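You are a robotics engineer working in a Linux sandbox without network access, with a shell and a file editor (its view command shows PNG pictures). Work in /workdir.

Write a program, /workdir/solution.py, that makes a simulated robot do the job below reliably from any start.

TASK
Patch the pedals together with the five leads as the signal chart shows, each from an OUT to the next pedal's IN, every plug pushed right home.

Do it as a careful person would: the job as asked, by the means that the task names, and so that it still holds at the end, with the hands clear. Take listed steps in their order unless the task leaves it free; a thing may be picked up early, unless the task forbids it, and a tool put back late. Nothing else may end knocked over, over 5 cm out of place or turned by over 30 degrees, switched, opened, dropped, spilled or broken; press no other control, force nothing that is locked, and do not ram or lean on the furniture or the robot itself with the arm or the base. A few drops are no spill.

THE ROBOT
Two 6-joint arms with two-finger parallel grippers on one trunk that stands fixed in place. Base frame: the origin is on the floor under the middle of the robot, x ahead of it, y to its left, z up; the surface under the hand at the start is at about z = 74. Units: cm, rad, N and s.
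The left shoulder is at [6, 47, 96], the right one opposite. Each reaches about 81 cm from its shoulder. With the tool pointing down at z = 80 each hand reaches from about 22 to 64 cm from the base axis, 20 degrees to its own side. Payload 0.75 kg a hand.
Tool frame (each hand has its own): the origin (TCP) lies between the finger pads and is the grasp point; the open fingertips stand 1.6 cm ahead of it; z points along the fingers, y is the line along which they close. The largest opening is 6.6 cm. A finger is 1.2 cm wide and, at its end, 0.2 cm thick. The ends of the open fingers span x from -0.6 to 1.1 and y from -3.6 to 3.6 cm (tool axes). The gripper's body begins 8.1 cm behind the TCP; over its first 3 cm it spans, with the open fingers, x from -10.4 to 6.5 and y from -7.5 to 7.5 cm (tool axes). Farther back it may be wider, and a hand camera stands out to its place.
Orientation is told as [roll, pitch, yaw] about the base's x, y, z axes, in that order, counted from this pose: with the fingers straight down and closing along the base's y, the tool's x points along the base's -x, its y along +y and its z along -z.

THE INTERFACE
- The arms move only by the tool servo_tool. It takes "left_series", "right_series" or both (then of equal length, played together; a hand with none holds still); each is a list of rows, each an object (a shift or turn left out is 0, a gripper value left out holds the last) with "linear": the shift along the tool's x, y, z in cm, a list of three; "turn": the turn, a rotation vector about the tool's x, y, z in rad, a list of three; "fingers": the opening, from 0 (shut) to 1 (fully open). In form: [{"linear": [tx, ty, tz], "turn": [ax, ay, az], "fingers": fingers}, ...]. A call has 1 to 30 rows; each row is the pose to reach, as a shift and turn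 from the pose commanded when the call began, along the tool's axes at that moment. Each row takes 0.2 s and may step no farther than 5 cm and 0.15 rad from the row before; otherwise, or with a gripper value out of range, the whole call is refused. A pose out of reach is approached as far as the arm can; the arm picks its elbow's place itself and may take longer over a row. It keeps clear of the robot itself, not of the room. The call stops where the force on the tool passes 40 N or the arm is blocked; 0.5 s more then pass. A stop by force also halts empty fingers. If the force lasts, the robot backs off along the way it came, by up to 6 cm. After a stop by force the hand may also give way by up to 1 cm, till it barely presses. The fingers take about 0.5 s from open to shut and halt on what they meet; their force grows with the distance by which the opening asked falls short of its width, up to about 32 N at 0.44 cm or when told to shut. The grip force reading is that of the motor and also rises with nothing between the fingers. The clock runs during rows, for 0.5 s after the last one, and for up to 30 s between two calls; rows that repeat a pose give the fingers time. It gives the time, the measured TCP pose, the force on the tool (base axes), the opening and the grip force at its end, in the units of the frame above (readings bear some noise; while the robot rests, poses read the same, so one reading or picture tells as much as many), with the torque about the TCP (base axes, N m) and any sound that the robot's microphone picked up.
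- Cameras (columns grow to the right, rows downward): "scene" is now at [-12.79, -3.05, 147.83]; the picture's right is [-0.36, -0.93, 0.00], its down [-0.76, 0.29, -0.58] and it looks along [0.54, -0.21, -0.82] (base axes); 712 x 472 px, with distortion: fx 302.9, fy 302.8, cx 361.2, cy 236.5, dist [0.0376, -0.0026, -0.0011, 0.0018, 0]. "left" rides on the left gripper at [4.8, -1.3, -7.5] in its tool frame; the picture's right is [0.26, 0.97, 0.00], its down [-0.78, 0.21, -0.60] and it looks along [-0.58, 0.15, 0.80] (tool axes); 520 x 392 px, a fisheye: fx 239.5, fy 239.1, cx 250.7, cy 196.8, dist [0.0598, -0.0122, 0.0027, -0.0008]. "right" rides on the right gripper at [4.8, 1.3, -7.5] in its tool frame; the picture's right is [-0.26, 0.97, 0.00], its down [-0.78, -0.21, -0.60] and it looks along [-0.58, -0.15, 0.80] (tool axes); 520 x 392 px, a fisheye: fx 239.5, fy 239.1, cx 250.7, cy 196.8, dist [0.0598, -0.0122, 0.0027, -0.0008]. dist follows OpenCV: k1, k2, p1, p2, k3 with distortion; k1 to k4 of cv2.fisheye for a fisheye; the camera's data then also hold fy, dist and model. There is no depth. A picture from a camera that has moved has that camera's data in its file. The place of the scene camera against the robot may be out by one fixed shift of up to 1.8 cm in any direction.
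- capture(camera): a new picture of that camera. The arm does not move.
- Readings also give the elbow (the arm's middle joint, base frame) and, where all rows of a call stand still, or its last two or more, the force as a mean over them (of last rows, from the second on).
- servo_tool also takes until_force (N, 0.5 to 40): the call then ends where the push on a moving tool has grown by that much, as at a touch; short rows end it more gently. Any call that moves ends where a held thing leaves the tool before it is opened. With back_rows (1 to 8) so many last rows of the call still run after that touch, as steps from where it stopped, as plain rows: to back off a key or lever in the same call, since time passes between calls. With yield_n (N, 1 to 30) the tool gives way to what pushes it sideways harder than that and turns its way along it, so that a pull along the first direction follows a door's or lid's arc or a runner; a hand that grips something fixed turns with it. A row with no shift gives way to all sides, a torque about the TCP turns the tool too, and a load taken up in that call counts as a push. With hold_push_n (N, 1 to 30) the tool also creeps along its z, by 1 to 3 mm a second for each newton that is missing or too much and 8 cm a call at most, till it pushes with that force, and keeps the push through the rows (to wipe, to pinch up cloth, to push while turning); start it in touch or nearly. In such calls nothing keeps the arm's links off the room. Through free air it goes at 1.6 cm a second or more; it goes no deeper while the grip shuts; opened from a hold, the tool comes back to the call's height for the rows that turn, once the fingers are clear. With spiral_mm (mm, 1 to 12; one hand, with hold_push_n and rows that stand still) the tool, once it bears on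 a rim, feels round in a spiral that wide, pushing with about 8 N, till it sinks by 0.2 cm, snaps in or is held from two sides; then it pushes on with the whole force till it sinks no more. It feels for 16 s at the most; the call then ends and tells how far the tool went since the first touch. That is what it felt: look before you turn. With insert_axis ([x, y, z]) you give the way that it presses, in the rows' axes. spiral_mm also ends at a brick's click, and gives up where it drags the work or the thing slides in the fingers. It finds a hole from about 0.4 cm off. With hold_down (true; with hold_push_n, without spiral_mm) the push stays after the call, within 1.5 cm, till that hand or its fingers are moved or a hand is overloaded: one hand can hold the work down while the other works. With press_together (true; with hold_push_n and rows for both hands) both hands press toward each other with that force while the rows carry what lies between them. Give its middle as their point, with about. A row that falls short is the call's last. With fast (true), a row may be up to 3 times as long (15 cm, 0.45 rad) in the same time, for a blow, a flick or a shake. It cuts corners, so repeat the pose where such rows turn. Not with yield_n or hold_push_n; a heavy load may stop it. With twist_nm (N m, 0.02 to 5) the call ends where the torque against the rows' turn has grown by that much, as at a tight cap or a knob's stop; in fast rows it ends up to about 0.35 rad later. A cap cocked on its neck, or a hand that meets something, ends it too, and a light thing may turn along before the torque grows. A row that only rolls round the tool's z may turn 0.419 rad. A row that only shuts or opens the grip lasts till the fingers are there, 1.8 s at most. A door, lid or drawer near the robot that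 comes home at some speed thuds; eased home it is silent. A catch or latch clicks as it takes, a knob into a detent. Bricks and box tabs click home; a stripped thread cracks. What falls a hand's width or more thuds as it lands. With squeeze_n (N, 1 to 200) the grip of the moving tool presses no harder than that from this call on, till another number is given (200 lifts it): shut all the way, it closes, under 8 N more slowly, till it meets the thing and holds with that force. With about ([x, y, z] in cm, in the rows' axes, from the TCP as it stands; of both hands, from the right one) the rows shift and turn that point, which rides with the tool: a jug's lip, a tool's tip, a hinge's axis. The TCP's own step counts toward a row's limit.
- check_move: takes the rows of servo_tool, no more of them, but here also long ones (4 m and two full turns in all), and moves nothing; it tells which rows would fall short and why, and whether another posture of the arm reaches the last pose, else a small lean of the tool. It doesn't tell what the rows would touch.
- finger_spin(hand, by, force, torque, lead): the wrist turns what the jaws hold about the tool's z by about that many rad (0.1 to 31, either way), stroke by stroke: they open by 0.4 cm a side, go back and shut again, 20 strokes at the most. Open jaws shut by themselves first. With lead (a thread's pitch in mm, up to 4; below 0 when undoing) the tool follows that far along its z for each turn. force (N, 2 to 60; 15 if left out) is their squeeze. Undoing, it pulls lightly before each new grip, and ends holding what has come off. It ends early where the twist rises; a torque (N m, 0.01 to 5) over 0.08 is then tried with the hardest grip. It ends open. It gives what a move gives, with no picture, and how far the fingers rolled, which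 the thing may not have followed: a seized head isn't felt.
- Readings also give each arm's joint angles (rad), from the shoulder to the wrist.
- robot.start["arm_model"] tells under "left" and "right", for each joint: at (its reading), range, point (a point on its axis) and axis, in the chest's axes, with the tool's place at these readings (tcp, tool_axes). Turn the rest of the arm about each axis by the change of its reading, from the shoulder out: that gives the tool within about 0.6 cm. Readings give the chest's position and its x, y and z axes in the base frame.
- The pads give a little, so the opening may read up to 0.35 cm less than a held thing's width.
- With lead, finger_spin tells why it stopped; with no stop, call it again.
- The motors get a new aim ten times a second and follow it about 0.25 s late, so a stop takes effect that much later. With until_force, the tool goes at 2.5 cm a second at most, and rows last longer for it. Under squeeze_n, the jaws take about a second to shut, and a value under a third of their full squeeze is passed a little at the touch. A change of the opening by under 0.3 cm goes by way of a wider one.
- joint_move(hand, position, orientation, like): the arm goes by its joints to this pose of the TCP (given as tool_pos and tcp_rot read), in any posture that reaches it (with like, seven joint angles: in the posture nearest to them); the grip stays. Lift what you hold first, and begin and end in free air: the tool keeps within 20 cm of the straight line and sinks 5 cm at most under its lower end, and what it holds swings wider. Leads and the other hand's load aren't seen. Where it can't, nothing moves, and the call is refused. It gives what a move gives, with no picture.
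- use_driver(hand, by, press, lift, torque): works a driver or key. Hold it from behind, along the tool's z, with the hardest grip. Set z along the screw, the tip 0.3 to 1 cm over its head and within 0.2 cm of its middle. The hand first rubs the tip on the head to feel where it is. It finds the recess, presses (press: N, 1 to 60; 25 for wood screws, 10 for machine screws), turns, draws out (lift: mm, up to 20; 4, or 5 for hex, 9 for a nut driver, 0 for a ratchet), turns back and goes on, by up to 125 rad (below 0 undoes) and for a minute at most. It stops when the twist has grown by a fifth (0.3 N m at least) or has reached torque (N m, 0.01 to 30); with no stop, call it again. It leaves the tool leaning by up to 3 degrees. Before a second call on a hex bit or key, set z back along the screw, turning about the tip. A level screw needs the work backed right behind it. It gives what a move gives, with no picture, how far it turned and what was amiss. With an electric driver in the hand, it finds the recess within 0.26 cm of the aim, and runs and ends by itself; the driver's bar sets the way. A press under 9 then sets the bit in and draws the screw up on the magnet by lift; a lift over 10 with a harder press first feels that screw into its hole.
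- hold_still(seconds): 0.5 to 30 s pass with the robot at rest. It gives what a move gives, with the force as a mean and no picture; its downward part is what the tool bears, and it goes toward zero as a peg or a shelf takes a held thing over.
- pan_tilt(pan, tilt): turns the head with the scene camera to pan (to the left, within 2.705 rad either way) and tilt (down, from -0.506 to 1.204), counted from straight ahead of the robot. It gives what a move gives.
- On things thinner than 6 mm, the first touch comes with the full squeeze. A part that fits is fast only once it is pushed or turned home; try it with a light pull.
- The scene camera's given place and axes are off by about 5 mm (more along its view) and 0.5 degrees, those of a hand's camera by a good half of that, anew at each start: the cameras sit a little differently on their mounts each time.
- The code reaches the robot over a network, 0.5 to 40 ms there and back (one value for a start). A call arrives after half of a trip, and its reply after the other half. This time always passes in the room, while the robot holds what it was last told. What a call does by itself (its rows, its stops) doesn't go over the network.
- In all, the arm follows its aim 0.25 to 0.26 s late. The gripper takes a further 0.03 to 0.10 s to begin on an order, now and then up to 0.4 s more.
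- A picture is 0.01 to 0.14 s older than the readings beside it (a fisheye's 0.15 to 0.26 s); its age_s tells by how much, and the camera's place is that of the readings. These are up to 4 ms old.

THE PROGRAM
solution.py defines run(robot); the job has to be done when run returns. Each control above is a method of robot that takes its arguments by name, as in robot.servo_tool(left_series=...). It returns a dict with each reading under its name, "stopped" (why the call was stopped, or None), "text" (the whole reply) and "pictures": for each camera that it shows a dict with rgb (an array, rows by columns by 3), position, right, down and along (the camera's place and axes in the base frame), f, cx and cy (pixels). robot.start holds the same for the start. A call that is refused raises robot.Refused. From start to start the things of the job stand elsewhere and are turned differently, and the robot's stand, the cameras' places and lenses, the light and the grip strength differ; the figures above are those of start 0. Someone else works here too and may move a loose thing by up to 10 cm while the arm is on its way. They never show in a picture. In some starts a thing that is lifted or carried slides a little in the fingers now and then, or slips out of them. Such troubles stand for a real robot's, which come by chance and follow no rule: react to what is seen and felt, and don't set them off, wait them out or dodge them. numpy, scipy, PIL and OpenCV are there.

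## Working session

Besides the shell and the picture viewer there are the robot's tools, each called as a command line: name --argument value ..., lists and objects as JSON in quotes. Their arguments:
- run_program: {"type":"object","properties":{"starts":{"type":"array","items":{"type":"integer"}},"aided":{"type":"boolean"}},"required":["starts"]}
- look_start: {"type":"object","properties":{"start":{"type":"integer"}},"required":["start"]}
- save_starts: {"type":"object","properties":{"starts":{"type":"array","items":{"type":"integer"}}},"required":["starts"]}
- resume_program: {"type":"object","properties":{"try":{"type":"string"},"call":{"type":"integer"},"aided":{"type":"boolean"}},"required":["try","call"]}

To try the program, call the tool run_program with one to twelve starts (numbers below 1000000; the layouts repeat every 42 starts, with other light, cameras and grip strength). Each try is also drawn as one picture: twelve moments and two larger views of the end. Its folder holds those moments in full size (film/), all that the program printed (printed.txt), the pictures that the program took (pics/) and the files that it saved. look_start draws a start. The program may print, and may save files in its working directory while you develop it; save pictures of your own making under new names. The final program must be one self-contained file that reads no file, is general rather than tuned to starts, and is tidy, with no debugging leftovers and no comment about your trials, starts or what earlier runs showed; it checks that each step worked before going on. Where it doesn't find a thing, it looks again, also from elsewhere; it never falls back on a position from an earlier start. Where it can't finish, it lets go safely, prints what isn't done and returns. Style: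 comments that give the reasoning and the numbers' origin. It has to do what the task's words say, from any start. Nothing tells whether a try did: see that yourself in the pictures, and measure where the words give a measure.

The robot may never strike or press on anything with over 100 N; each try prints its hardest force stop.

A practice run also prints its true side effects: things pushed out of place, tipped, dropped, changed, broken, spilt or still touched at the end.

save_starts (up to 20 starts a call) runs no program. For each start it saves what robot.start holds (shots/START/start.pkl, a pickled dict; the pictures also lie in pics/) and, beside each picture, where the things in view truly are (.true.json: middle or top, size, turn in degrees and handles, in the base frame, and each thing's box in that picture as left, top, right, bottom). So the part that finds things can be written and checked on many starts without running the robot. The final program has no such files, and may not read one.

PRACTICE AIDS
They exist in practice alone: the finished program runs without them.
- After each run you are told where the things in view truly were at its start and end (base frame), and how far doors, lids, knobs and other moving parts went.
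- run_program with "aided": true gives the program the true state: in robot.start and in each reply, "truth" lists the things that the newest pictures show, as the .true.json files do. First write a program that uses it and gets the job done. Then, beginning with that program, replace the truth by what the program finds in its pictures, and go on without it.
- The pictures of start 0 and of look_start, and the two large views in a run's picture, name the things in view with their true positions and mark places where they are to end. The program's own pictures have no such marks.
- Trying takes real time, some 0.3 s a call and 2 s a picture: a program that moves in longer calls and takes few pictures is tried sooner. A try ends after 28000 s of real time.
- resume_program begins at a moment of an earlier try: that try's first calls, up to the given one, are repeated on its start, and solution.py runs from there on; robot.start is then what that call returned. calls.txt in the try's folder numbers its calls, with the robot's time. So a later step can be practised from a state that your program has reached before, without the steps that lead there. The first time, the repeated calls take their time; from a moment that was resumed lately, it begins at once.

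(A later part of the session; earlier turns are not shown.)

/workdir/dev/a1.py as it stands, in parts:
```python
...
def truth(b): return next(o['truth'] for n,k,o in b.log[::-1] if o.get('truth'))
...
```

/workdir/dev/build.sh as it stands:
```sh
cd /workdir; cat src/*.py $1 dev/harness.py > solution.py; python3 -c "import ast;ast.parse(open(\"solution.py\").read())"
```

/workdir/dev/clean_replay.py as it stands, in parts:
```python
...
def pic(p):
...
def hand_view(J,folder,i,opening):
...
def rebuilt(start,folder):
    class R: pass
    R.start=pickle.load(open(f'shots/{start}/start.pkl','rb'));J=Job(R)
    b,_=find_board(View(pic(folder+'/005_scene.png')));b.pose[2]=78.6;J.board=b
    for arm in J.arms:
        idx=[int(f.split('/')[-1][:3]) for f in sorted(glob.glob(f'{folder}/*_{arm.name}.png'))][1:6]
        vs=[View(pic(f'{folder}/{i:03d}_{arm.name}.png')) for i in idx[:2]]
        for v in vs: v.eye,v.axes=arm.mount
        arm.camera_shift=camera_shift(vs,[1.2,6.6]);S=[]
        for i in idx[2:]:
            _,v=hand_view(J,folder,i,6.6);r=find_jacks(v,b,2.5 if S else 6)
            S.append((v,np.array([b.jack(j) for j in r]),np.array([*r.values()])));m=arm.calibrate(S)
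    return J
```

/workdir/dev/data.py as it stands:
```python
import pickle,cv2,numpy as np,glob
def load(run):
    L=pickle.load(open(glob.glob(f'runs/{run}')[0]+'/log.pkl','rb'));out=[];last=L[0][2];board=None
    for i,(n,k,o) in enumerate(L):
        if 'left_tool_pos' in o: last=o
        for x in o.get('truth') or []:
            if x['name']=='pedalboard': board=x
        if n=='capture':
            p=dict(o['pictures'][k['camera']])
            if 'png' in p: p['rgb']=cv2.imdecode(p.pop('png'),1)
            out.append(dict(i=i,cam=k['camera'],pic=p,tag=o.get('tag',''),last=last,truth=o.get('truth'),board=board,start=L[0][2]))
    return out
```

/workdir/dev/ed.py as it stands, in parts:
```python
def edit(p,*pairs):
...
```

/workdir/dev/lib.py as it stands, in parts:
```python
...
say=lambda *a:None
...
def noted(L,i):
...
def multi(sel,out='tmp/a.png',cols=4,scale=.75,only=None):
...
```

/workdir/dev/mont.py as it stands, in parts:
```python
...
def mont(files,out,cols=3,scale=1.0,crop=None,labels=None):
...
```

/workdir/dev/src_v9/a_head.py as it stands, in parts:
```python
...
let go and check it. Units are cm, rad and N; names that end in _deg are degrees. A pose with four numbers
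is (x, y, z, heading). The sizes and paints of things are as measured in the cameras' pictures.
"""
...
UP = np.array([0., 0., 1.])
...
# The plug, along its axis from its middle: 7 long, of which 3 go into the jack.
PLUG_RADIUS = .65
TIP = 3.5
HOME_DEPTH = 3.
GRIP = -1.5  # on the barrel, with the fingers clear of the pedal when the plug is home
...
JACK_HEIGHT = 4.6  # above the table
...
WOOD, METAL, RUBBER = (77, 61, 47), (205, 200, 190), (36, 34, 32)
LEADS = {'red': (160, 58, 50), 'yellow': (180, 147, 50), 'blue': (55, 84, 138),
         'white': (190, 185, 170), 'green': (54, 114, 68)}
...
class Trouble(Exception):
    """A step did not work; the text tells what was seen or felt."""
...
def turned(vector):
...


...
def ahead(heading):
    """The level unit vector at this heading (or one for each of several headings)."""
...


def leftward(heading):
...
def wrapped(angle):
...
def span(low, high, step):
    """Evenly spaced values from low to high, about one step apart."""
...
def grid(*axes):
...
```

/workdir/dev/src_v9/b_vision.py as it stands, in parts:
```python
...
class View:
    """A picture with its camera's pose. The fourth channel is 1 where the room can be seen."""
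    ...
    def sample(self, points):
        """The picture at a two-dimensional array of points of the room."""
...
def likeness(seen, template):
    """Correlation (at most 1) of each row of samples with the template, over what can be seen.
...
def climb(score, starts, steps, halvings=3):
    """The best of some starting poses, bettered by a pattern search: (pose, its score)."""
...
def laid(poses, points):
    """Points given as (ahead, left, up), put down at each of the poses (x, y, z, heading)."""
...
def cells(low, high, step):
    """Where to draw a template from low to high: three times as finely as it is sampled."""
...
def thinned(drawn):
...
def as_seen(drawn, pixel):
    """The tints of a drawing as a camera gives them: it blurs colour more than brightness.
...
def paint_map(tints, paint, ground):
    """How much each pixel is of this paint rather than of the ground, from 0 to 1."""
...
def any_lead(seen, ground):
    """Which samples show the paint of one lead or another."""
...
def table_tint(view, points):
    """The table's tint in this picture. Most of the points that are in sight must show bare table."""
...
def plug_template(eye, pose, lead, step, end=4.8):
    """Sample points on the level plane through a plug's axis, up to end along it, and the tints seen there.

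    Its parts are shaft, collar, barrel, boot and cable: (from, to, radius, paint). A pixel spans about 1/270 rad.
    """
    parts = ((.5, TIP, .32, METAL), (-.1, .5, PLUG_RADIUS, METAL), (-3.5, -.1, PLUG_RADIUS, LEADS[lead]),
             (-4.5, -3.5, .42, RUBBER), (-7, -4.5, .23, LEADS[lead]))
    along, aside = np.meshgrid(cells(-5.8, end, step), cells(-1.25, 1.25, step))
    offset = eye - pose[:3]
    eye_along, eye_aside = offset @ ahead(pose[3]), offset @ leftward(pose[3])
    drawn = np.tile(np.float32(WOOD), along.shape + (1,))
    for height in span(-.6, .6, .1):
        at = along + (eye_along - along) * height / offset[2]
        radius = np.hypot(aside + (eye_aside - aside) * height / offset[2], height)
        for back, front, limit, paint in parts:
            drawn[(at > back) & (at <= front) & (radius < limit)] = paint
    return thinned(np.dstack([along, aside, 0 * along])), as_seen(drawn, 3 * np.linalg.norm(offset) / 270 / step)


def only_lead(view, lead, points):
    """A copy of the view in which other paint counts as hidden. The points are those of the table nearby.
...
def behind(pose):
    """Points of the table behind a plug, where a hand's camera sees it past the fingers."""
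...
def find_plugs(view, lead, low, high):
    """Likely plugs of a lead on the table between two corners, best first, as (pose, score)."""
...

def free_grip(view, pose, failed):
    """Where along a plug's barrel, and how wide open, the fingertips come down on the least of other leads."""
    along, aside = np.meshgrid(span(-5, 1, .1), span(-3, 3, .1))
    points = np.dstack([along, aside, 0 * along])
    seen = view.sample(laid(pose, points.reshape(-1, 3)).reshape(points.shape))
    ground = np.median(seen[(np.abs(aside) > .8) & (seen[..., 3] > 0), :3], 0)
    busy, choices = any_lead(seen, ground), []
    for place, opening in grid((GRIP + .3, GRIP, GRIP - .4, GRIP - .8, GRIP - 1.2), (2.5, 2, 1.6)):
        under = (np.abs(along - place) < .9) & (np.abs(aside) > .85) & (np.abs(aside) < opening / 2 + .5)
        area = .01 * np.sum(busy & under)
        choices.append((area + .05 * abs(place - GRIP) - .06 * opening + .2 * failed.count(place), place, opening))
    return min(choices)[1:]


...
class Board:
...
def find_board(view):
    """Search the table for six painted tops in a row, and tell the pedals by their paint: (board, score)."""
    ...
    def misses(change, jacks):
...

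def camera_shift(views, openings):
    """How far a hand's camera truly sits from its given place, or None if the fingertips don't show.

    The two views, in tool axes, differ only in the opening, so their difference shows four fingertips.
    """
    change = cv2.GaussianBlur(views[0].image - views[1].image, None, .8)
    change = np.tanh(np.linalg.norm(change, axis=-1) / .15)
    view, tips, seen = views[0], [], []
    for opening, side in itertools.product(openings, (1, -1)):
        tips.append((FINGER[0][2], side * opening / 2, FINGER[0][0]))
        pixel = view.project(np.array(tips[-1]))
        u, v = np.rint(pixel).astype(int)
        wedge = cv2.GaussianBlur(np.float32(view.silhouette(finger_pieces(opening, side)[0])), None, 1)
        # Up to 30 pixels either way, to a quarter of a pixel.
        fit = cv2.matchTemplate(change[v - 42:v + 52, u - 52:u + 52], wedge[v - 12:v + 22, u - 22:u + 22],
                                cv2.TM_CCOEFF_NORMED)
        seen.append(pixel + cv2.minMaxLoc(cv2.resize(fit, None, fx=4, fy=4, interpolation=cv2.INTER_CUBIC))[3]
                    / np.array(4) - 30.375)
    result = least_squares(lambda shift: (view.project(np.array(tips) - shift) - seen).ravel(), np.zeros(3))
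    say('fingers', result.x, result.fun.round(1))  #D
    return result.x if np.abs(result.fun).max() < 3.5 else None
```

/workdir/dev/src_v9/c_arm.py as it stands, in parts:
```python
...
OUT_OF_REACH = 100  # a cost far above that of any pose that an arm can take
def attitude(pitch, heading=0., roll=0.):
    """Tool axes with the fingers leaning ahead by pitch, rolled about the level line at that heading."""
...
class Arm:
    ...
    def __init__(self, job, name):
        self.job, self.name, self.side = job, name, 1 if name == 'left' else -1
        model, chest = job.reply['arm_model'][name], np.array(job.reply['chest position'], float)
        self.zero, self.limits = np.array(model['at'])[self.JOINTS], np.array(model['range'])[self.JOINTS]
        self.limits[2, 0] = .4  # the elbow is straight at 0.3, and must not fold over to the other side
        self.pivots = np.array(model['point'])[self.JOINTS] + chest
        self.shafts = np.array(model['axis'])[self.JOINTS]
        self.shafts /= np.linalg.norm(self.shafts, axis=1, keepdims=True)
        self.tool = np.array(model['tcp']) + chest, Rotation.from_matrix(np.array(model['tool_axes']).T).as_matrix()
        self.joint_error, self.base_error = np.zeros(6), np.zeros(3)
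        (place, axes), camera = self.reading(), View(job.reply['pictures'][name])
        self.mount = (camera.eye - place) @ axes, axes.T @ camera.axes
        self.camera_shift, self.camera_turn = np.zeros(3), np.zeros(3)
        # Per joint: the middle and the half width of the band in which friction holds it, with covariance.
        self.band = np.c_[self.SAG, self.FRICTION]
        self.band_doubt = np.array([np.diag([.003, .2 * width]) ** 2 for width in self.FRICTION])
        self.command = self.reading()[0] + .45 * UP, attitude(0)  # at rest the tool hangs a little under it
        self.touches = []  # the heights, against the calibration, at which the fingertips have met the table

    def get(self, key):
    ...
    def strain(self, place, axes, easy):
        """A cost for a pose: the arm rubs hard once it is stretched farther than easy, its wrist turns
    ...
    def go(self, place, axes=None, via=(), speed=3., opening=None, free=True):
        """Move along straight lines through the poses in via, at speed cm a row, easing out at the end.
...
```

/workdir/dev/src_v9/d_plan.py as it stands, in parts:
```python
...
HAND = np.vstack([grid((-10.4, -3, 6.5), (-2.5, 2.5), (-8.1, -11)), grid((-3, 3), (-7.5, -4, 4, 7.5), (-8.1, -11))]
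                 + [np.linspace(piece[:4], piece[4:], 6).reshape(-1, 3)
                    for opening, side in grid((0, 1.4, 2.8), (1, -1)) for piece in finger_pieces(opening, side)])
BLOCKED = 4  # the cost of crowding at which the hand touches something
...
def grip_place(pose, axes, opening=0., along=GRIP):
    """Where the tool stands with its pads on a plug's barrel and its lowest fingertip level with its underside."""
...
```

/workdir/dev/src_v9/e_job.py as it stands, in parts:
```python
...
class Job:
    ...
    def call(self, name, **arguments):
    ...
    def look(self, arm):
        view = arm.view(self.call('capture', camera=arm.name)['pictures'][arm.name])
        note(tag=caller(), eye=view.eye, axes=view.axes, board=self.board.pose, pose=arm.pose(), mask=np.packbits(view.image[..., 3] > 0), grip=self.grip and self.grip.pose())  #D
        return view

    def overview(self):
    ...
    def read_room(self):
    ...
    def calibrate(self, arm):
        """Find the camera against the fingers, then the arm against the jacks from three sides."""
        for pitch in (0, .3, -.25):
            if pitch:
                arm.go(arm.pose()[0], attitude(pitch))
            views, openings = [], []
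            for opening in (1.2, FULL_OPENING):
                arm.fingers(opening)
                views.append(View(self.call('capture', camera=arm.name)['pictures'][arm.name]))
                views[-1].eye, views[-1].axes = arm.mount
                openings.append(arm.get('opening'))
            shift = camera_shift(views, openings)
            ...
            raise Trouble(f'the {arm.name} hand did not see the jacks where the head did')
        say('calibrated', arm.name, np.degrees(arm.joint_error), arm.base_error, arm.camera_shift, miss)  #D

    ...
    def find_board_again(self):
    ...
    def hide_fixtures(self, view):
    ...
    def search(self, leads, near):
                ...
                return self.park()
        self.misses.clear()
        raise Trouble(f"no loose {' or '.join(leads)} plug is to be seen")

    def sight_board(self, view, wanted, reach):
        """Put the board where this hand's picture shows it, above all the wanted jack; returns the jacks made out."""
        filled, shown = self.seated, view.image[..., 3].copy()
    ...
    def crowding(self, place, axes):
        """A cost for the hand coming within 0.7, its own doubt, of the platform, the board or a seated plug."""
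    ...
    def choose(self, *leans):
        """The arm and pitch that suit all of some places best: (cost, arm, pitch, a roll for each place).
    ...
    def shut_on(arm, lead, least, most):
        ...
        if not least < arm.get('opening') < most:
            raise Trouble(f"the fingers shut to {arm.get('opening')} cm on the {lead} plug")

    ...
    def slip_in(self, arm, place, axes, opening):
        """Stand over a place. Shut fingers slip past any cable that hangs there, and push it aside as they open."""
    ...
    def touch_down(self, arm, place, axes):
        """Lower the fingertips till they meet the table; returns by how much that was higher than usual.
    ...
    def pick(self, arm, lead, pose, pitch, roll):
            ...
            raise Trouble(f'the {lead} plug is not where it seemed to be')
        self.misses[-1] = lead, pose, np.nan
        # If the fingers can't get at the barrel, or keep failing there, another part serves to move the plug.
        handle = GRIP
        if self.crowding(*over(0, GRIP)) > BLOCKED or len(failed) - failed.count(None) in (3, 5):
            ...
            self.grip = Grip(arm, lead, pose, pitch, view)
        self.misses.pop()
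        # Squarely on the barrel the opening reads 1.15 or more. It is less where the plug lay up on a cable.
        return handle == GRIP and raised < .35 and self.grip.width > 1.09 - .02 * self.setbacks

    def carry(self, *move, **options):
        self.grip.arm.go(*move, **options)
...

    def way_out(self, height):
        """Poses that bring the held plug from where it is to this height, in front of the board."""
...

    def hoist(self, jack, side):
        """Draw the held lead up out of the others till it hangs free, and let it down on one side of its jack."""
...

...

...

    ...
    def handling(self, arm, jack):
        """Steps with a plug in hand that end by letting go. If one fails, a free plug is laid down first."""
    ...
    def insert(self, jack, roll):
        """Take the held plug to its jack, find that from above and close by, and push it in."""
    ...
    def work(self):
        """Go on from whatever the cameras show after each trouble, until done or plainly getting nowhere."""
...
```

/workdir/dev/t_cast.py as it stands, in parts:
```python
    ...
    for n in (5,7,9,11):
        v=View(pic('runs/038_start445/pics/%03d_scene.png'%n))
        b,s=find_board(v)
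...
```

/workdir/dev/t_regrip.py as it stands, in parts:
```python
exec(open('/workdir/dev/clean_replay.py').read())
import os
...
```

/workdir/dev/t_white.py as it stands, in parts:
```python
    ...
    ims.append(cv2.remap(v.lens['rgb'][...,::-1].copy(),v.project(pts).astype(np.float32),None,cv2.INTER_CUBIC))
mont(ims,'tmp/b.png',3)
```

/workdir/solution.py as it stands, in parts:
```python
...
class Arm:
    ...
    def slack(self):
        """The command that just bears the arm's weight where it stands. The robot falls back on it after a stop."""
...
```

```bash
cd /workdir && cat > dev/e10.py <<'E'
import sys;sys.path.insert(0,'dev')
from ed import edit
edit('src/b_vision.py',('''def free_grip(view, pose, failed):''','''def find_cable(view, lead, spots):
    """Up to six stretches of a lead's cable at these spots of the table, as poses along it, the clearest first."""
    along, aside = np.meshgrid(cells(-1.2, 1.2, .2), cells(-.9, .9, .2))
    drawn = np.float32(np.where(np.abs(aside[..., None]) < CABLE_RADIUS, LEADS[lead], WOOD))
    points = thinned(np.dstack([along, aside, 0 * along]))
    template = as_seen(drawn, 3 * np.linalg.norm(view.eye - spots.mean(0)) / 270 / .2)
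    seen, headings, found = view.sample(spots[None])[0], span(0, np.pi, .15)[1:], []
    painted = paint_map(seen, LEADS[lead], table_tint(view, spots)) * seen[:, 3] > .4
    view = only_lead(view, lead, spots)
    matches = [climb(lambda poses: likeness(view.sample(laid(poses, points)), template),
                     [np.r_[spot, heading] for heading in headings], (0, 0, 0, .07), 1) for spot in spots[painted]]
    for pose, score in sorted(matches, key=lambda match: -match[1]):
        if score > .6 and all(np.linalg.norm(pose[:3] - other[:3]) > 1.5 for other in found):
            found.append(pose)
    return found[:6]


def is_draped(view, pose):
    """Whether a cable shows on both sides of a plug's shaft, and so may lie across it. One covers 4 samples."""
    seen = view.sample(laid(pose, grid(span(-.5, TIP + .5, .1), (-1.1, 1.1), [0])).reshape(-1, 2, 3))
    return any_lead(seen, table_tint(view, behind(pose))).sum(0).min() >= 3


def free_grip(view, pose, failed):'''),
("(-7, -4.5, .23, LEADS[lead])","(-7, -4.5, CABLE_RADIUS, LEADS[lead])"))
edit('src/a_head.py',("PLUG_RADIUS = .65\n","PLUG_RADIUS, CABLE_RADIUS = .65, .23\n"))
edit('src/e_job.py',
('''        self.misses.clear()
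        raise Trouble(f"no loose''','''        self.misses.clear()
        for lead in leads:
            if lead not in self.seated.values():
                self.fetch(lead)
        raise Trouble(f"no loose'''),
('''        self.misses[-1] = lead, pose, np.nan
''','''        self.misses[-1] = lead, pose, np.nan
        draped = is_draped(view, pose)
'''),
('''        self.misses.pop()
''','''        self.misses.pop()
        if draped and handle == GRIP:
            self.shed()
'''),
('''    def carry(self, *move, **options):''','''    def fetch(self, lead):
        """If a lead's cable shows in front of the board, pull on it, which draws its plugs out from under there."""
        def stretches(view, frame, *axes):
            self.hide_fixtures(view)
            found = find_cable(view, lead, laid(frame, grid(*axes))[0])
            return [stretch - (0, 0, 0, turn) for stretch in found for turn in (0, np.pi)]

        def over(height):
            axes = attitude(pitch, pose[3], roll)
            return grip_place(pose, axes, 3, 0) + height * UP, axes

        view, way = self.find_board_again(), -ahead(self.board.pose[3])
        poses = stretches(view, self.board.pose, span(-12, -2, .25), span(-32, 32, .25), [PLUG_RADIUS - JACK_HEIGHT])
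        choices = [(*self.choose((self.lean_at_plug, pose)), pose) for pose in poses]
        say('FETCH', lead, [(round(c[0], 1), c[1].name, c[2:]) for c in choices])  #D
        if not choices or min(choice[0] for choice in choices) >= OUT_OF_REACH:
            return
        _, arm, pitch, roll, pose = min(choices, key=lambda choice: choice[0])
        place, axes = over(7.5)
        arm.go(place, axes, via=[(np.r_[place[:2], 90], axes)], speed=4, opening=3)
        poses = [found for found in stretches(self.look(arm), pose, span(-.4, .4, .4), span(-2, 2, .1), [0])
                 if np.cos(found[3] - pose[3]) > .7]
        say('  close', poses)  #D
        pose = poses[0] if poses else pose
        if not poses or self.crowding(*over(0)) > BLOCKED:
            raise Trouble(f'the {lead} lead lies under the board, and the fingers cannot get at it')
        with self.handling(arm, None):
            self.slip_in(arm, *over(0), 3)
            self.touch_down(arm, *over(0))
            self.shut_on(arm, lead, .12, 1)  # on one strand or two
            self.look(arm)  #D
            place, axes = arm.pose()
            for length in span(2, 14, 2):
                goal = place + .7 * UP + length * way
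                if self.crowding(goal, axes) > self.crowding(place, axes):
                    break
                arm.go(goal, axes, speed=.8, free=False)
                say('  drag', length, (goal - arm.pose()[0]) @ way, arm.get('opening'), truth(lead + ' plug'))  #D
                if (goal - arm.pose()[0]) @ way > .8:  # the hand stays behind; more would drag the board along
                    raise Trouble(f'the {lead} lead is caught under the board')

    def carry(self, *move, **options):'''),
('''    def hoist(self, jack, side):''','''    def shed(self):
        """Lift the held plug and tip it nose down, by 1.2 if the arm can, so that a cable on its shaft slides off."""
        grip, via = self.grip, self.way_out(85)
        place, choices = via[-1][0], []
        for nod, swing, roll in grid((.6, .9, 1.2), span(-1.2, 1.2, .4), (-.4, 0, .4)):
            heading = self.board.pose[3] + swing
            axes = turned(nod * leftward(heading)) @ attitude(grip.pitch, heading, roll)
            cost = 10 * (1.2 - nod) ** 2 + roll ** 2 + .3 * wrapped(heading - grip.pose()[3]) ** 2
            choices.append((cost + grip.arm.strain(place, axes, 54) + self.crowding(place, axes), axes))
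        cost, axes = min(choices, key=lambda choice: choice[0])
        say('SHED', grip.lead, cost, place, axes @ grip.axis)  #D
        if cost < 2 * BLOCKED:
            self.carry(place, axes, via=via, speed=2)
            self.look(grip.arm)  #D
            self.carry(*via[-1], speed=2)
            self.look(grip.arm)  #D

    def hoist(self, jack, side):'''),
('''cm on the {lead} plug")''','''cm on the {lead} lead")'''),
('''        view = arm.view(self.call('capture', camera=arm.name)['pictures'][arm.name])
''','''        picture = self.call('capture', camera=arm.name)['pictures'][arm.name]
        view = arm.view(picture)  #D
'''),
('''grip=self.grip and self.grip.pose())  #D
        return view
''','''grip=self.grip and self.grip.pose())  #D
        return arm.view(picture)
'''))
E
python dev/e10.py && cat > dev/t_482.py <<'E'
exec(open('/workdir/dev/clean_replay.py').read())
import base64
F='runs/045_start482/pics';J=rebuilt(482,F)
state=[{k:v for k,v in a.__dict__.items() if k in('joint_error','base_error','camera_turn','camera_shift')} for a in J.arms]
st=dict(J.robot.start);st['pictures']={c:{**p,'rgb':np.zeros((4,4,3),np.uint8)} for c,p in st['pictures'].items()}
open('dev/state482.txt','w').write(base64.b64encode(pickle.dumps((st,state))).decode())
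arm,v=hand_view(J,F,99,3.)
J.seated={3:'blue'}
J.hide_fixtures(v)
for p,s in find_plugs(v,'blue',(22,-12),(45,12))[:1]: print('draped',p,s,is_draped(v,p))
arm,v=hand_view(J,F,41,3.)
for p,s in find_plugs(v,'blue',(30,-8),(48,8))[:2]: print('draped',p,s,is_draped(v,p))
b,_=find_board(View(pic(F+'/005_scene.png')));err=b.pose[2]-78.6
for n,seated in ((214,{3:'blue'}),(654,{1:'red',4:'red',2:'yellow',5:'yellow',3:'blue',6:'blue',8:'green',11:'green'})):
    v=View(pic(F+'/%03d_scene.png'%n));v.eye[2]-=err;J.seated=seated;J.hide_fixtures(v);t=time.time()
    for p in find_cable(v,'white',laid(J.board.pose,grid(span(-12,-2,.25),span(-32,32,.25),[PLUG_RADIUS-JACK_HEIGHT]))[0]):
        print(n,p,[(round(c[0],1),c[1].name,np.round(c[2:],2)) for c in (J.choose((J.lean_at_plug,p-(0,0,0,k))) for k in (0,np.pi))])
    print(time.time()-t)
print(J.arms[0].limits)
for arm in J.arms[:1]:
  for x,y in grid((26,33,42,48),(-12,0,15,30)):
    place=np.array([x,y,85.]);ch=[]
    if x>45: J.board.pose[0]=56
    for nod, swing, roll in grid((.6, .9, 1.2), span(-1.2, 1.2, .4), (-.4, 0, .4)):
        axes=turned(nod*leftward(swing))@attitude(.3,swing,roll)
        ch.append((10*(1.2-nod)**2+roll**2+.3*swing**2+arm.strain(place,axes,54)+J.crowding(place,axes),nod,swing,roll,J.crowding(place,axes),(place+HAND@axes.T)[:,2].min()))
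    print(x,y,np.round(min(ch),2))
E
python dev/t_482.py
```

```text
draped [28.74  0.48 74.65 -1.56] 0.7121465802192688 True
draped [41.58  4.36 74.65  0.04] 0.9087578058242798 False
draped [41.45 -0.34 74.65  0.06] 0.8583576083183289 False
214 [49.13  1.11 74.65  1.13] [(np.float64(2.8), 'right', array([ 0.44, -0.15])), (np.float64(25.0), 'left', array([-0.05,  0.3 ]))]
214 [45.85 36.03 74.65  0.45] [(np.float64(0.0), 'left', array([0.31, 0.  ])), (np.float64(1.3), 'left', array([0.07, 0.  ]))]
214 [48.32 -0.36 74.65  1.05] [(np.float64(1.1), 'right', array([0.44, 0.  ])), (np.float64(18.7), 'left', array([0.07, 0.3 ]))]
214 [48.2  20.67 74.65  3.14] [(np.float64(4.7), 'left', array([-0.05,  0.  ])), (np.float64(1.0), 'left', array([0.44, 0.  ]))]
214 [48.17 25.92 74.65  3.14] [(np.float64(3.6), 'left', array([-0.05,  0.  ])), (np.float64(0.0), 'left', array([0.31, 0.  ]))]
214 [49.7  -3.17 74.65  3.14] [(np.float64(16.8), 'right', array([-0.3,  0. ])), (np.float64(0.2), 'right', array([0.31, 0.  ]))]
1.174208641052246
654 [48.05 -0.85 74.65  1.05] [(np.float64(1.4), 'right', array([ 0.31, -0.15])), (np.float64(28.4), 'left', array([0.07, 0.3 ]))]
654 [49.45 -3.16 74.65  3.14] [(np.float64(22.4), 'right', array([-0.3,  0. ])), (np.float64(6.4), 'right', array([0.31, 0.  ]))]
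654 [48.86  0.62 74.65  1.13] [(np.float64(3.6), 'right', array([ 0.44, -0.15])), (np.float64(36.6), 'left', array([0.07, 0.3 ]))]
654 [47.74 -2.33 74.65  1.65] [(np.float64(3.7), 'right', array([ 0.07, -0.15])), (np.float64(7.4), 'left', array([0.56, 0.15]))]
654 [49.67  2.09 74.65  0.67] [(np.float64(10.3), 'right', array([ 0.44, -0.15])), (np.float64(54.4), 'left', array([-0.3,  0.3]))]
654 [47.93 20.18 74.65  0.15] [(np.float64(2.4), 'left', array([0.56, 0.  ])), (np.float64(23.4), 'left', array([-0.3,  0. ]))]
1.0378727912902832
[[-3.05  3.05]
 [-1.82  1.22]
 [ 0.4   3.11]
 [-3.05  3.05]
 [-1.83  2.2 ]
 [-3.05  3.05]]
26.0 -12.0 [ 0.35  1.2   0.8  -0.4   0.   81.23]
26.0 0.0 [ 0.07  1.2   0.4   0.    0.   81.89]
26.0 15.0 [ 0.    1.2   0.    0.    0.   81.89]
26.0 30.0 [ 0.    1.2   0.    0.    0.   81.89]
33.0 -12.0 [ 0.46  1.2   0.8  -0.4   0.   81.23]
33.0 0.0 [ 0.19  1.2   0.8   0.    0.   81.89]
33.0 15.0 [ 0.    1.2   0.    0.    0.   81.89]
33.0 30.0 [ 0.    1.2   0.    0.    0.   81.89]
42.0 -12.0 [ 1.02  1.2   1.2  -0.4   0.   81.23]
42.0 0.0 [ 0.35  1.2   0.8  -0.4   0.   81.23]
42.0 15.0 [ 0.35  1.2   0.8  -0.4   0.   81.23]
42.0 30.0 [ 0.19  1.2   0.8   0.    0.   81.89]
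48.0 -12.0 [160.39   1.2    1.2   -0.4    0.    81.23]
48.0 0.0 [ 0.59  1.2   1.2  -0.4   0.   81.23]
48.0 15.0 [ 0.35  1.2   0.8  -0.4   0.   81.23]
48.0 30.0 [ 0.19  1.2   0.8   0.    0.   81.89]
```

```bash
cd /workdir && cat > dev/e11.py <<'E'
import sys,re;sys.path.insert(0,'dev')
from ed import edit
s=open('src/e_job.py').read()
a=s.index('    def shed(self):');b=s.index('    def hoist(self')
s=s[:a]+'''    def shed(self):
        """Tip the held plug nose down, high enough for the hand to clear the knobs, so that a cable on it slides off."""
        def cost(lean):
            pitch, heading, roll = lean
            return (arm.strain(place, attitude(*lean), 54) + 10 * (pitch + .8) + roll ** 2
                    + .3 * wrapped(heading - now) ** 2)

        arm, now, via = self.grip.arm, self.grip.pose()[3], self.way_out(88)
        place = via[-1][0]
        lean = min(grid((-.8, -.5), span(-1.2, 1.2, .4), (-.4, 0, .4)), key=cost)
        say('SHED', self.grip.lead, cost(lean), place, lean, attitude(*lean) @ self.grip.axis)  #D
        if cost(lean) < 10:  # else the arm cannot well take that pose
            self.carry(place, attitude(*lean), via=via, speed=2)
            self.look(arm)  #D
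            self.overview()  #D
            self.carry(*via[-1], speed=2)
            self.look(arm)  #D

'''+s[b:]
open('src/e_job.py','w').write(s)
edit('src/b_vision.py',('''"""Up to six stretches of a lead's cable at these spots of the table, as poses along it, the clearest first."""''',
'''"""Poses along the clearest stretch of a lead's cable at these spots of the table, and along those near it."""'''),
('''    return found[:6]
''','''    return [pose for pose in found if np.linalg.norm(pose[:3] - found[0][:3]) < 6]
'''))
E
python dev/e11.py && cat > dev/resume482.py <<E

import base64 as _b64, pickle as _pk2
_ST,_CAL=_pk2.loads(_b64.b64decode('$(cat dev/state482.txt)'))
def run(robot):
    now=robot.start;robot.start=_ST
    J=Job(robot);J.reply=now
    for a,c in zip(J.arms,_CAL):
        a.__dict__.update(c);a.command=a.slack()
    J.read_room();J.ready=True
    J.seated={3:'blue'} if now['time']<300 else {1:'red',4:'red',2:'yellow',5:'yellow',3:'blue',6:'blue',8:'green',11:'green'}
    J.snapped=set(J.seated)
    if now['time']<300: J.links=[l for l in J.links if 3 in l]
    J.work()
E
sh dev/build.sh dev/resume482.py; wc -c solution.py
cat > dev/t_drape.py <<'E'
exec(open('/workdir/dev/lib.py').read())
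import re,os
from multiprocessing import Pool
def one(run):
    L=pickle.load(open(run+'/log.pkl','rb'));out=[]
    for l in open(run+'/say.txt'):
        if ' hover ' in l:
            i=int(l.split()[0]);pose=np.array(re.findall(r'\[(.*?)\]',l)[0].split(),float)
            if float(l.split()[-1])<.58: continue
            v,n=noted(L,i);d=is_draped(v,pose)
            out.append((run,i,d,v.lens['rgb'][:220,120:420,::-1].copy() if d else None))
    return out
runs=[r for r in sorted(glob.glob('runs/0[234]*_start*')) if os.path.exists(r+'/log.pkl')][-60:]
R=sum(Pool(4).map(one,runs),[]);D=[r for r in R if r[2]]
print(len(runs),len(R),len(D))
mont([r[3] for r in D[:36]],'tmp/a.png',6,1,None,labels=[r[0][5:]+':%d'%r[1] for r in D[:36]])
E
(timeout 200 python dev/t_drape.py > tmp/drape.txt 2>&1 &)
```

```text
114840 solution.py
```

resume_program --try "045_start482" --call 78

```text
start 482: the program ran to its end; ended at 234 s after 64 calls; force stops 2, the hardest at 40 N; side effects: none; picture: runs/047_start482/film.png
truly, at the start (base frame, cm): red patch lead middle [30.4, 30.6, 74.3]; red plug middle [39.9, 38.1, 74.6], turned -64.0 degrees; red plug middle [42.2, 33.4, 74.6], turned -64.0 degrees; yellow patch lead middle [32.7, 21.3, 74.3]; yellow plug middle [44.4, 24.2, 74.6], turned -89.0 degrees; yellow plug middle [44.5, 19.0, 74.6], turned -88.0 degrees; blue patch lead middle [28.3, -0.4, 74.5]; blue plug middle [40.2, 2.7, 74.6], turned -87.0 degrees; blue plug middle [40.1, -2.0, 74.6], turned -85.0 degrees; white patch lead middle [34.2, -3.5, 74.7]; white plug middle [44.1, -8.3, 74.7], turned 72.0 degrees; white plug middle [42.6, -11.8, 74.7], turned 38.0 degrees; green patch lead middle [22.1, -20.7, 74.3]; green plug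 middle [33.8, -17.7, 74.6], turned -88.0 degrees; green plug middle [34.0, -22.9, 74.6], turned -88.0 degrees; pedalboard middle [57.0, 2.0, 78.5], turned -92.0 degrees
truly, at the end (base frame, cm): red patch lead middle [30.4, 30.6, 74.3]; red plug middle [39.9, 38.1, 74.6], turned -64.0 degrees; red plug middle [42.2, 33.4, 74.6], turned -64.0 degrees; yellow patch lead middle [32.7, 21.6, 74.3]; yellow plug middle [44.4, 24.2, 74.6], turned -89.0 degrees; yellow plug middle [44.5, 19.0, 74.6], turned -91.0 degrees; blue patch lead middle [39.9, 7.6, 76.4]; blue plug middle [50.8, 14.2, 78.6], turned -91.0 degrees; blue plug middle [50.4, -0.6, 78.6], turned -91.0 degrees; white patch lead middle [28.9, 0.4, 74.5]; white plug middle [38.8, -5.5, 74.6], turned 70.0 degrees; white plug middle [40.0, -4.1, 74.6], turned 57.0 degrees; green patch lead middle [22.1, -20.7, 74.3]; green plug middle [33.8, -17.7, 74.6], turned -88.0 degrees; green plug middle [34.0, -22.9, 74.6], turned -88.0 degrees; valve holder middle [41.5, -80.4, 75.3], turned -90.0 degrees
All five leads are patched, and every plug was seen right home.
0 troubles
```

```bash
cd /workdir; cat tmp/drape.txt; d=$(ls -dt runs/* | head -1); echo $d; grep -vE ' push ' $d/say.txt | cut -c1-200 | head -60
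```

```text
60 598 8
runs/047_start482
3 board 0.95 [0. 0. 0. 0.] None
3   seen green [ 35.   -16.19  74.65   0.03] 0.87
3   seen green [ 35.17 -21.34  74.65   0.03] 0.86
3   seen white [41.5  -2.42 74.65 -0.53] 0.82
3   seen white [40.12 -4.19 74.65 -0.3 ] 0.8
3   seen red [43.7  35.08 74.65  0.44] 0.8
3   seen red [41.51 39.88 74.65  0.42] 0.79
3   seen yellow [45.84 25.91 74.65  0.07] 0.78
3   seen yellow [45.81 20.64 74.65  0.07] 0.77
3   seen blue [29.11  0.22 74.65 -1.52] 0.74
3 choose [(3.3, 'left', array([ 25.,   0., -20.]))]
4 left to [29.   1.8 83.4] err [0.01 0.21 0.23] rot [ 0.3 -0.1  0.4] dq [  1.  -9.   4. -16.   5.  20.] way [ 1  1  1  1 -1 -1] c [ -2. -10. -10.  10.  -3. -10.] w [ 2. 18.  6.  5.  4.  5.] F [ 2. -4.
5   hover [28.76  0.32 74.65 -1.57] 0.7
7 left to [28.8  1.9 77.6] err [-0.04  0.03  0.  ] rot [-0.1 -0.   0.2] dq [ 1. -2.  5.  3. -7.  1.] way [-1  1  1  1 -1 -1] c [ -2.  -9. -14.   9.   1. -10.] w [ 2. 18.  5.  5.  4.  5.] F [ 2. -2.  6
9   low [28.69  0.25 74.65 -1.58] 0.7 grip -1.5 2.5
10 left to [28.7  1.8 77.4] err [-0.07  0.23 -0.12] rot [ 0.4 -0.2 -0.1] dq [  1.  -2.   7. -10.  -3.   5.] way [-1  1 -1 -1  1 -1] c [ -3.  -8. -17.  14.   1. -11.] w [ 2. 18.  8.  2.  4.  5.] F [-7.
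11 left to [28.7  1.8 76.9] err [-0.05 -0.06  0.05] rot [-0.2  0.1  0. ] dq [ 0. -1.  0.  8. -0. -6.] way [-1  1 -1  1 -1 -1] c [ -3.  -8. -17.  14.   1. -11.] w [ 2. 18.  8.  2.  4.  5.] F [-6. 10.  
12 left to [28.7  1.8 76.7] err [ 0.03 -0.1   0.06] rot [-0.3 -0.   0.1] dq [-0. -0. -1.  8. -3. -6.] way [ 0  1  0 -1 -1  0] c [ -3.  -8. -17.  14.   1. -11.] w [ 2. 18.  8.  2.  4.  5.] F [-5.  9.  
13 left to [28.7  1.8 76.4] err [ 0.07 -0.09  0.1 ] rot [-0.3 -0.   0.4] dq [-0. -1.  0.  4. -4.  2.] way [ 0  1  0 -1 -1  0] c [ -3.  -8. -17.  14.   1. -11.] w [ 2. 18.  8.  2.  4.  5.] F [-5.  8.  
14 left to [28.7  1.8 76.1] err [ 0.09 -0.11  0.14] rot [-0.3  0.1  0.2] dq [-2. -1. -3.  6.  1. -2.] way [ 0  1  0  1 -1 -1] c [ -3.  -8. -17.  14.   1. -11.] w [ 2. 18.  8.  2.  4.  5.] F [-4.  7.  
15 left to [28.7  1.8 75.8] err [ 0.05 -0.04  0.1 ] rot [-0.5 -0.3 -0.3] dq [ -1.  -3.   5.  16.  -8. -23.] way [ 1  1  1  0 -1 -1] c [ -3.  -8. -17.  14.   1. -11.] w [ 2. 18.  8.  2.  4.  5.] F [ 2.
16 left to [28.7  1.8 75.5] err [ 0.09 -0.12  0.37] rot [-0.3  0.   0.1] dq [-1. -6. -2. -1.  5.  3.] way [ 1  1 -1 -1  1  1] c [ -3.  -8. -17.  14.   1. -11.] w [ 2. 18.  8.  2.  4.  5.] F [-5. 12.  
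17 left to [28.7  1.8 75.2] err [ 0.17 -0.21  0.65] rot [-0.8  0.   0.3] dq [ -3. -12.  -1.  12.   2.  -7.] way [ 1  1  1  1 -1 -1] c [ -3.  -8. -17.  14.   1. -11.] w [ 2. 18.  8.  2.  4.  5.] F [-1.
18   touch -0.05 usual 0.40
20   held 1.18 [ 0.17  0.   -0.02  0.  ] 0.68 None
20 SHED blue 0.9073524848327523 [28.98  6.1  88.  ] [-0.8  0.  -0.4] [ 0.31 -0.37 -0.88]
22 left to [29.   6.1 88. ] err [ 0.04 -0.12  0.05] rot [-0.8 -0.2 -0.1] dq [ -0.  -0.  -0.   6.  -4. -12.] way [-1  1 -1  1  1  1] c [ -1.  -9. -16.   9.   2.  -5.] w [ 2. 18.  8.  2.  5.  6.] F [-11
25 left to [29.   6.1 88. ] err [-0.1  -0.08 -0.  ] rot [0.  0.1 0. ] dq [ 3.  1. -1. -1.  0.  5.] way [ 1 -1  1  1 -1 -1] c [ -3.  -8. -16.   9.   3.  -6.] w [ 1. 17.  8.  2.  4.  6.] F [ 10. -14.  -
28 left to [43.2  0.8 84.3] err [ 0.1   0.28 -0.17] rot [0.2 0.5 0.8] dq [-4.  1.  1.  4.  7.  7.] way [ 1  1 -1 -1  1  1] c [ -1.  -9. -16.   8.  -2. -10.] w [ 2. 17.  8.  3.  3.  6.] F [-10.  17.   
29   in hand -0.03 nod 0.00 score 0.68 
29   rings [8, 9, 10, 11] [] moved [-0.01 -0.07  0.   -0.  ]
30 left to [43.7  0.7 79.8] err [-0.19  0.02 -0.  ] rot [ 0.3 -0.1 -0.2] dq [ 3. -3.  5. -6.  1.  4.] way [-1  1 -1  1  1 -1] c [ -3.  -8. -18.  10.  -2. -11.] w [ 3. 17.  8.  3.  3.  6.] F [-10.  15.
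31   in hand -0.05 nod -0.02 score 0.66 
31   rings [0, 10, 11, 6] [] moved [ 0.02 -0.    0.    0.  ]
32 left to [45.3  1.6 79.8] err [-0.01  0.14 -0.06] rot [-0.   0.1 -0.2] dq [-2. -3.  8.  4. -6. -7.] way [-1  1 -1  1 -1 -1] c [ -2.  -7. -20.   9.   2.  -9.] w [ 2. 17.  8.  3.  2.  5.] F [-10.  13.
33 left to [46.2  1.5 79.8] err [-0.    0.11 -0.  ] rot [0.2 0.1 0. ] dq [-1. -2.  2.  1.  2. -2.] way [-1  1 -1  1  1 -1] c [ -1.  -6. -20.   8.   1.  -9.] w [ 2. 18.  8.  3.  2.  5.] F [-13.  17.   
34 left to [46.8  1.5 79.8] err [-0.09 -0.05  0.02] rot [-0.1  0.1 -0. ] dq [ 1. -1.  0.  5.  0. -3.] way [-1  1 -1  1  1 -1] c [ -1.  -6. -20.   7.   0.  -8.] w [ 2. 18.  8.  2.  2.  5.] F [-12.  17.
34   aim 0 0 [-0.59 -0.06  0.02] TRUE 
50      | heard: snap | stopped in row 4 (left hand): the force on the tool passed its limit at 40 N (the readings are from after the stop); the commanded pose is now the measured one
51      | stopped in row 4 (left hand): the force on the tool passed its limit at 40 N (the readings are from after the stop); the commanded pose is now the measured one
53 choose [(2.2, 'right', array([25., 20.]))]
54 left to [ 33.  44. 100.] err [ 0.26 -0.11  0.19] rot [-0.3 -0.2 -0.6] dq [ -1.   5. -11.   5.   2. -12.] way [-1 -1  1 -1  1 -1] c [  3.  -8. -14.   7.  -4.   5.] w [ 2. 18.  9.  2.  2.  3.] F [ 6.
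55 right to [48.9  0.6 86.7] err [-0.09 -0.19 -0.38] rot [-0.5  0.4  0. ] dq [-1.  3.  4. -0.  4. -1.] way [ 1  1 -1 -1  1  1] c [ -1. -19.  -4.   3.  -1.  -2.] w [ 2. 15.  7.  4.  4.  3.] F [-13. -18
56   rings [4, 5, 7] [6] moved [-0.23  0.19  0.    0.01]
56   seat 6 [ 0.03 -0.03  0.01  0.  ] 0.83 TRUE 
56 RESULT blue 6
57 right to [ 33. -44. 100.] err [0.12 0.13 0.06] rot [ 0.5 -0.2 -0.1] dq [-2.  0. -2.  9. -3. -2.] way [-1 -1  1 -1  1 -1] c [  3. -17.  -5.  -1.  -3.   2.] w [ 1. 14.  6.  4.  4.  2.] F [ 6.  1. -1.
58 board 0.95 [ 0.   -0.01  0.   -0.  ] None
58 choose [(0.0, 'left', array([18., -0.]))]
59 left to [49.5 15.8 86.8] err [-0.04 -0.07 -0.24] rot [-0.3  0.1  0.4] dq [ 0.  3.  3.  3. -7.  8.] way [ 1  1 -1 -1  1  1] c [  0. -12. -14.   6.  -4.  -3.] w [ 1. 16.  9.  3.  2.  2.] F [-13.  13.
60   rings [2, 4, 5] [3] moved [-0.11  0.05  0.    0.  ]
60   seat 3 [ 0.08 -0.03  0.01  0.  ] 0.83 TRUE 
60 choose [(2.2, 'right', array([25., 20.]))]
61 left to [ 33.  44. 100.] err [ 0.25 -0.08  0.19] rot [-0.3 -0.7 -0.4] dq [-1. -1. -5.  3. -6. -9.] way [-1 -1  1  1  1 -1] c [  3.  -9. -12.   2.  -1.   5.] w [ 1. 15. 10.  2.  2.  2.] F [13. -4.  
62 right to [48.8  0.7 86.7] err [-0.04 -0.1   0.01] rot [-0.2  0.2  0.3] dq [ -2.  -1.   0.   5.   6. -11.] way [ 1  1 -1 -1  1  1] c [  1. -19.  -3.  -1.  -3.   5.] w [ 1. 14.  5.  4.  4.  3.] F [-1
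63   rings [4, 5, 7, 8, 9] [6] moved [-0.17  0.12  0.    0.  ]
63   seat 6 [ 0.08 -0.05  0.01  0.  ] 0.83 TRUE 
64 right to [ 33. -44. 100.] err [ 0.25  0.15 -0.06] rot [ 0.5 -0.4  0. ] dq [ -1.   4.  -1.   8. -11.  -3.] way [-1 -1  1 -1  1 -1] c [  5. -19.  -5.  -4.   3.  11.] w [ 1. 14.  5.  4.  4.  2.] F [12
```

```bash
cd /workdir && cp tmp/a.png tmp/drape.png && python - <<'E'
exec(open('/workdir/dev/lib.py').read())
multi([('047_start482',[5,20,23,24,26,29,31,58])],'tmp/b.png',4,.75)
a=cv2.imread('tmp/drape.png');b=cv2.imread('tmp/b.png');a=cv2.resize(a,None,fx=b.shape[1]/a.shape[1],fy=b.shape[1]/a.shape[1])
cv2.imwrite('tmp/c.png',np.vstack([b,a[:,:b.shape[1]]]))
s=open('dev/resume482.py').read()
s=s.replace("""    if now['time']<300: J.links=[l for l in J.links if 3 in l]
""","""    J.links=[l for l in J.links if 3 in l or 7 in l]
    lp=J.loose_plugs
    J.loose_plugs=lambda *a:{k:v for k,v in lp(*a).items() if k in('white','blue')}
    def search(leads,near):
        J.fetch('white');raise Trouble('searched')
    J.search=search
""")
open('dev/resume482b.py','w').write(s)
E
sh dev/build.sh dev/resume482b.py
```

```text
(no output)
```

View /workdir/tmp/c.png

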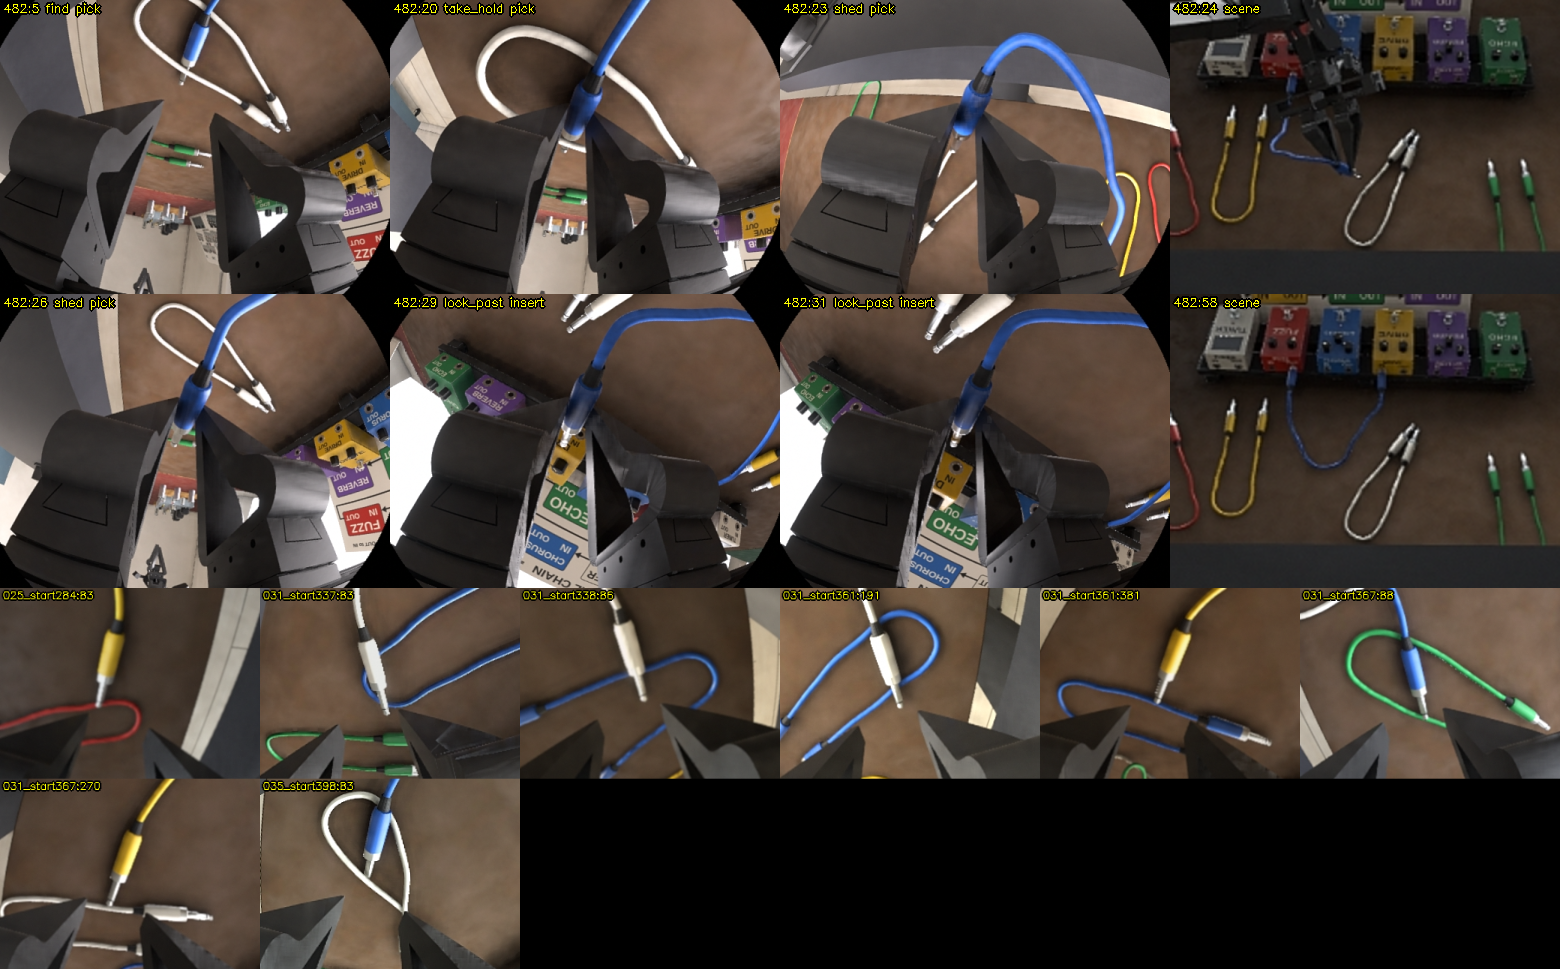

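resume_program --try "045_start482" --call 181

```text
start 482: the program ran to its end; ended at 618 s after 181 calls; force stops 12, the hardest at 40 N; side effects: none; picture: runs/048_start482/film.png
truly, at the start (base frame, cm): red patch lead middle [30.4, 30.6, 74.3]; red plug middle [39.9, 38.1, 74.6], turned -64.0 degrees; red plug middle [42.2, 33.4, 74.6], turned -64.0 degrees; yellow patch lead middle [32.7, 21.3, 74.3]; yellow plug middle [44.4, 24.2, 74.6], turned -89.0 degrees; yellow plug middle [44.5, 19.0, 74.6], turned -88.0 degrees; blue patch lead middle [28.3, -0.4, 74.5]; blue plug middle [40.2, 2.7, 74.6], turned -87.0 degrees; blue plug middle [40.1, -2.0, 74.6], turned -85.0 degrees; white patch lead middle [34.2, -3.5, 74.7]; white plug middle [44.1, -8.3, 74.7], turned 72.0 degrees; white plug middle [42.6, -11.8, 74.7], turned 38.0 degrees; green patch lead middle [22.1, -20.7, 74.3]; green plug middle [33.8, -17.7, 74.6], turned -88.0 degrees; green plug middle [34.0, -22.9, 74.6], turned -88.0 degrees; pedalboard middle [57.0, 2.0, 78.5], turned -92.0 degrees
truly, at the end (base frame, cm): red patch lead middle [17.7, 32.5, 74.2]; red plug middle [29.4, 37.0, 74.6], turned -78.0 degrees; red plug middle [28.6, 33.8, 74.6], turned -66.0 degrees; yellow patch lead middle [32.7, 21.6, 74.3]; yellow plug middle [44.4, 24.2, 74.6], turned -89.0 degrees; yellow plug middle [44.5, 19.0, 74.6], turned -90.0 degrees; blue patch lead middle [40.1, 6.4, 76.3]; blue plug middle [50.8, 14.2, 78.6], turned -91.0 degrees; blue plug middle [50.4, -0.6, 78.6], turned -91.0 degrees; white patch lead middle [43.8, -4.7, 75.0]; white plug middle [53.9, -5.8, 74.7], turned -107.0 degrees; white plug middle [55.3, -1.8, 74.7], turned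 -70.0 degrees; green patch lead middle [22.1, -20.7, 74.3]; green plug middle [33.8, -17.7, 74.6], turned -88.0 degrees; green plug middle [34.0, -22.9, 74.6], turned -88.0 degrees; valve holder middle [41.5, -80.4, 75.3], turned -90.0 degrees
Not done: the white plug is not where it seemed to be. Jacks without their plug: DRIVE OUT, ECHO IN.
```

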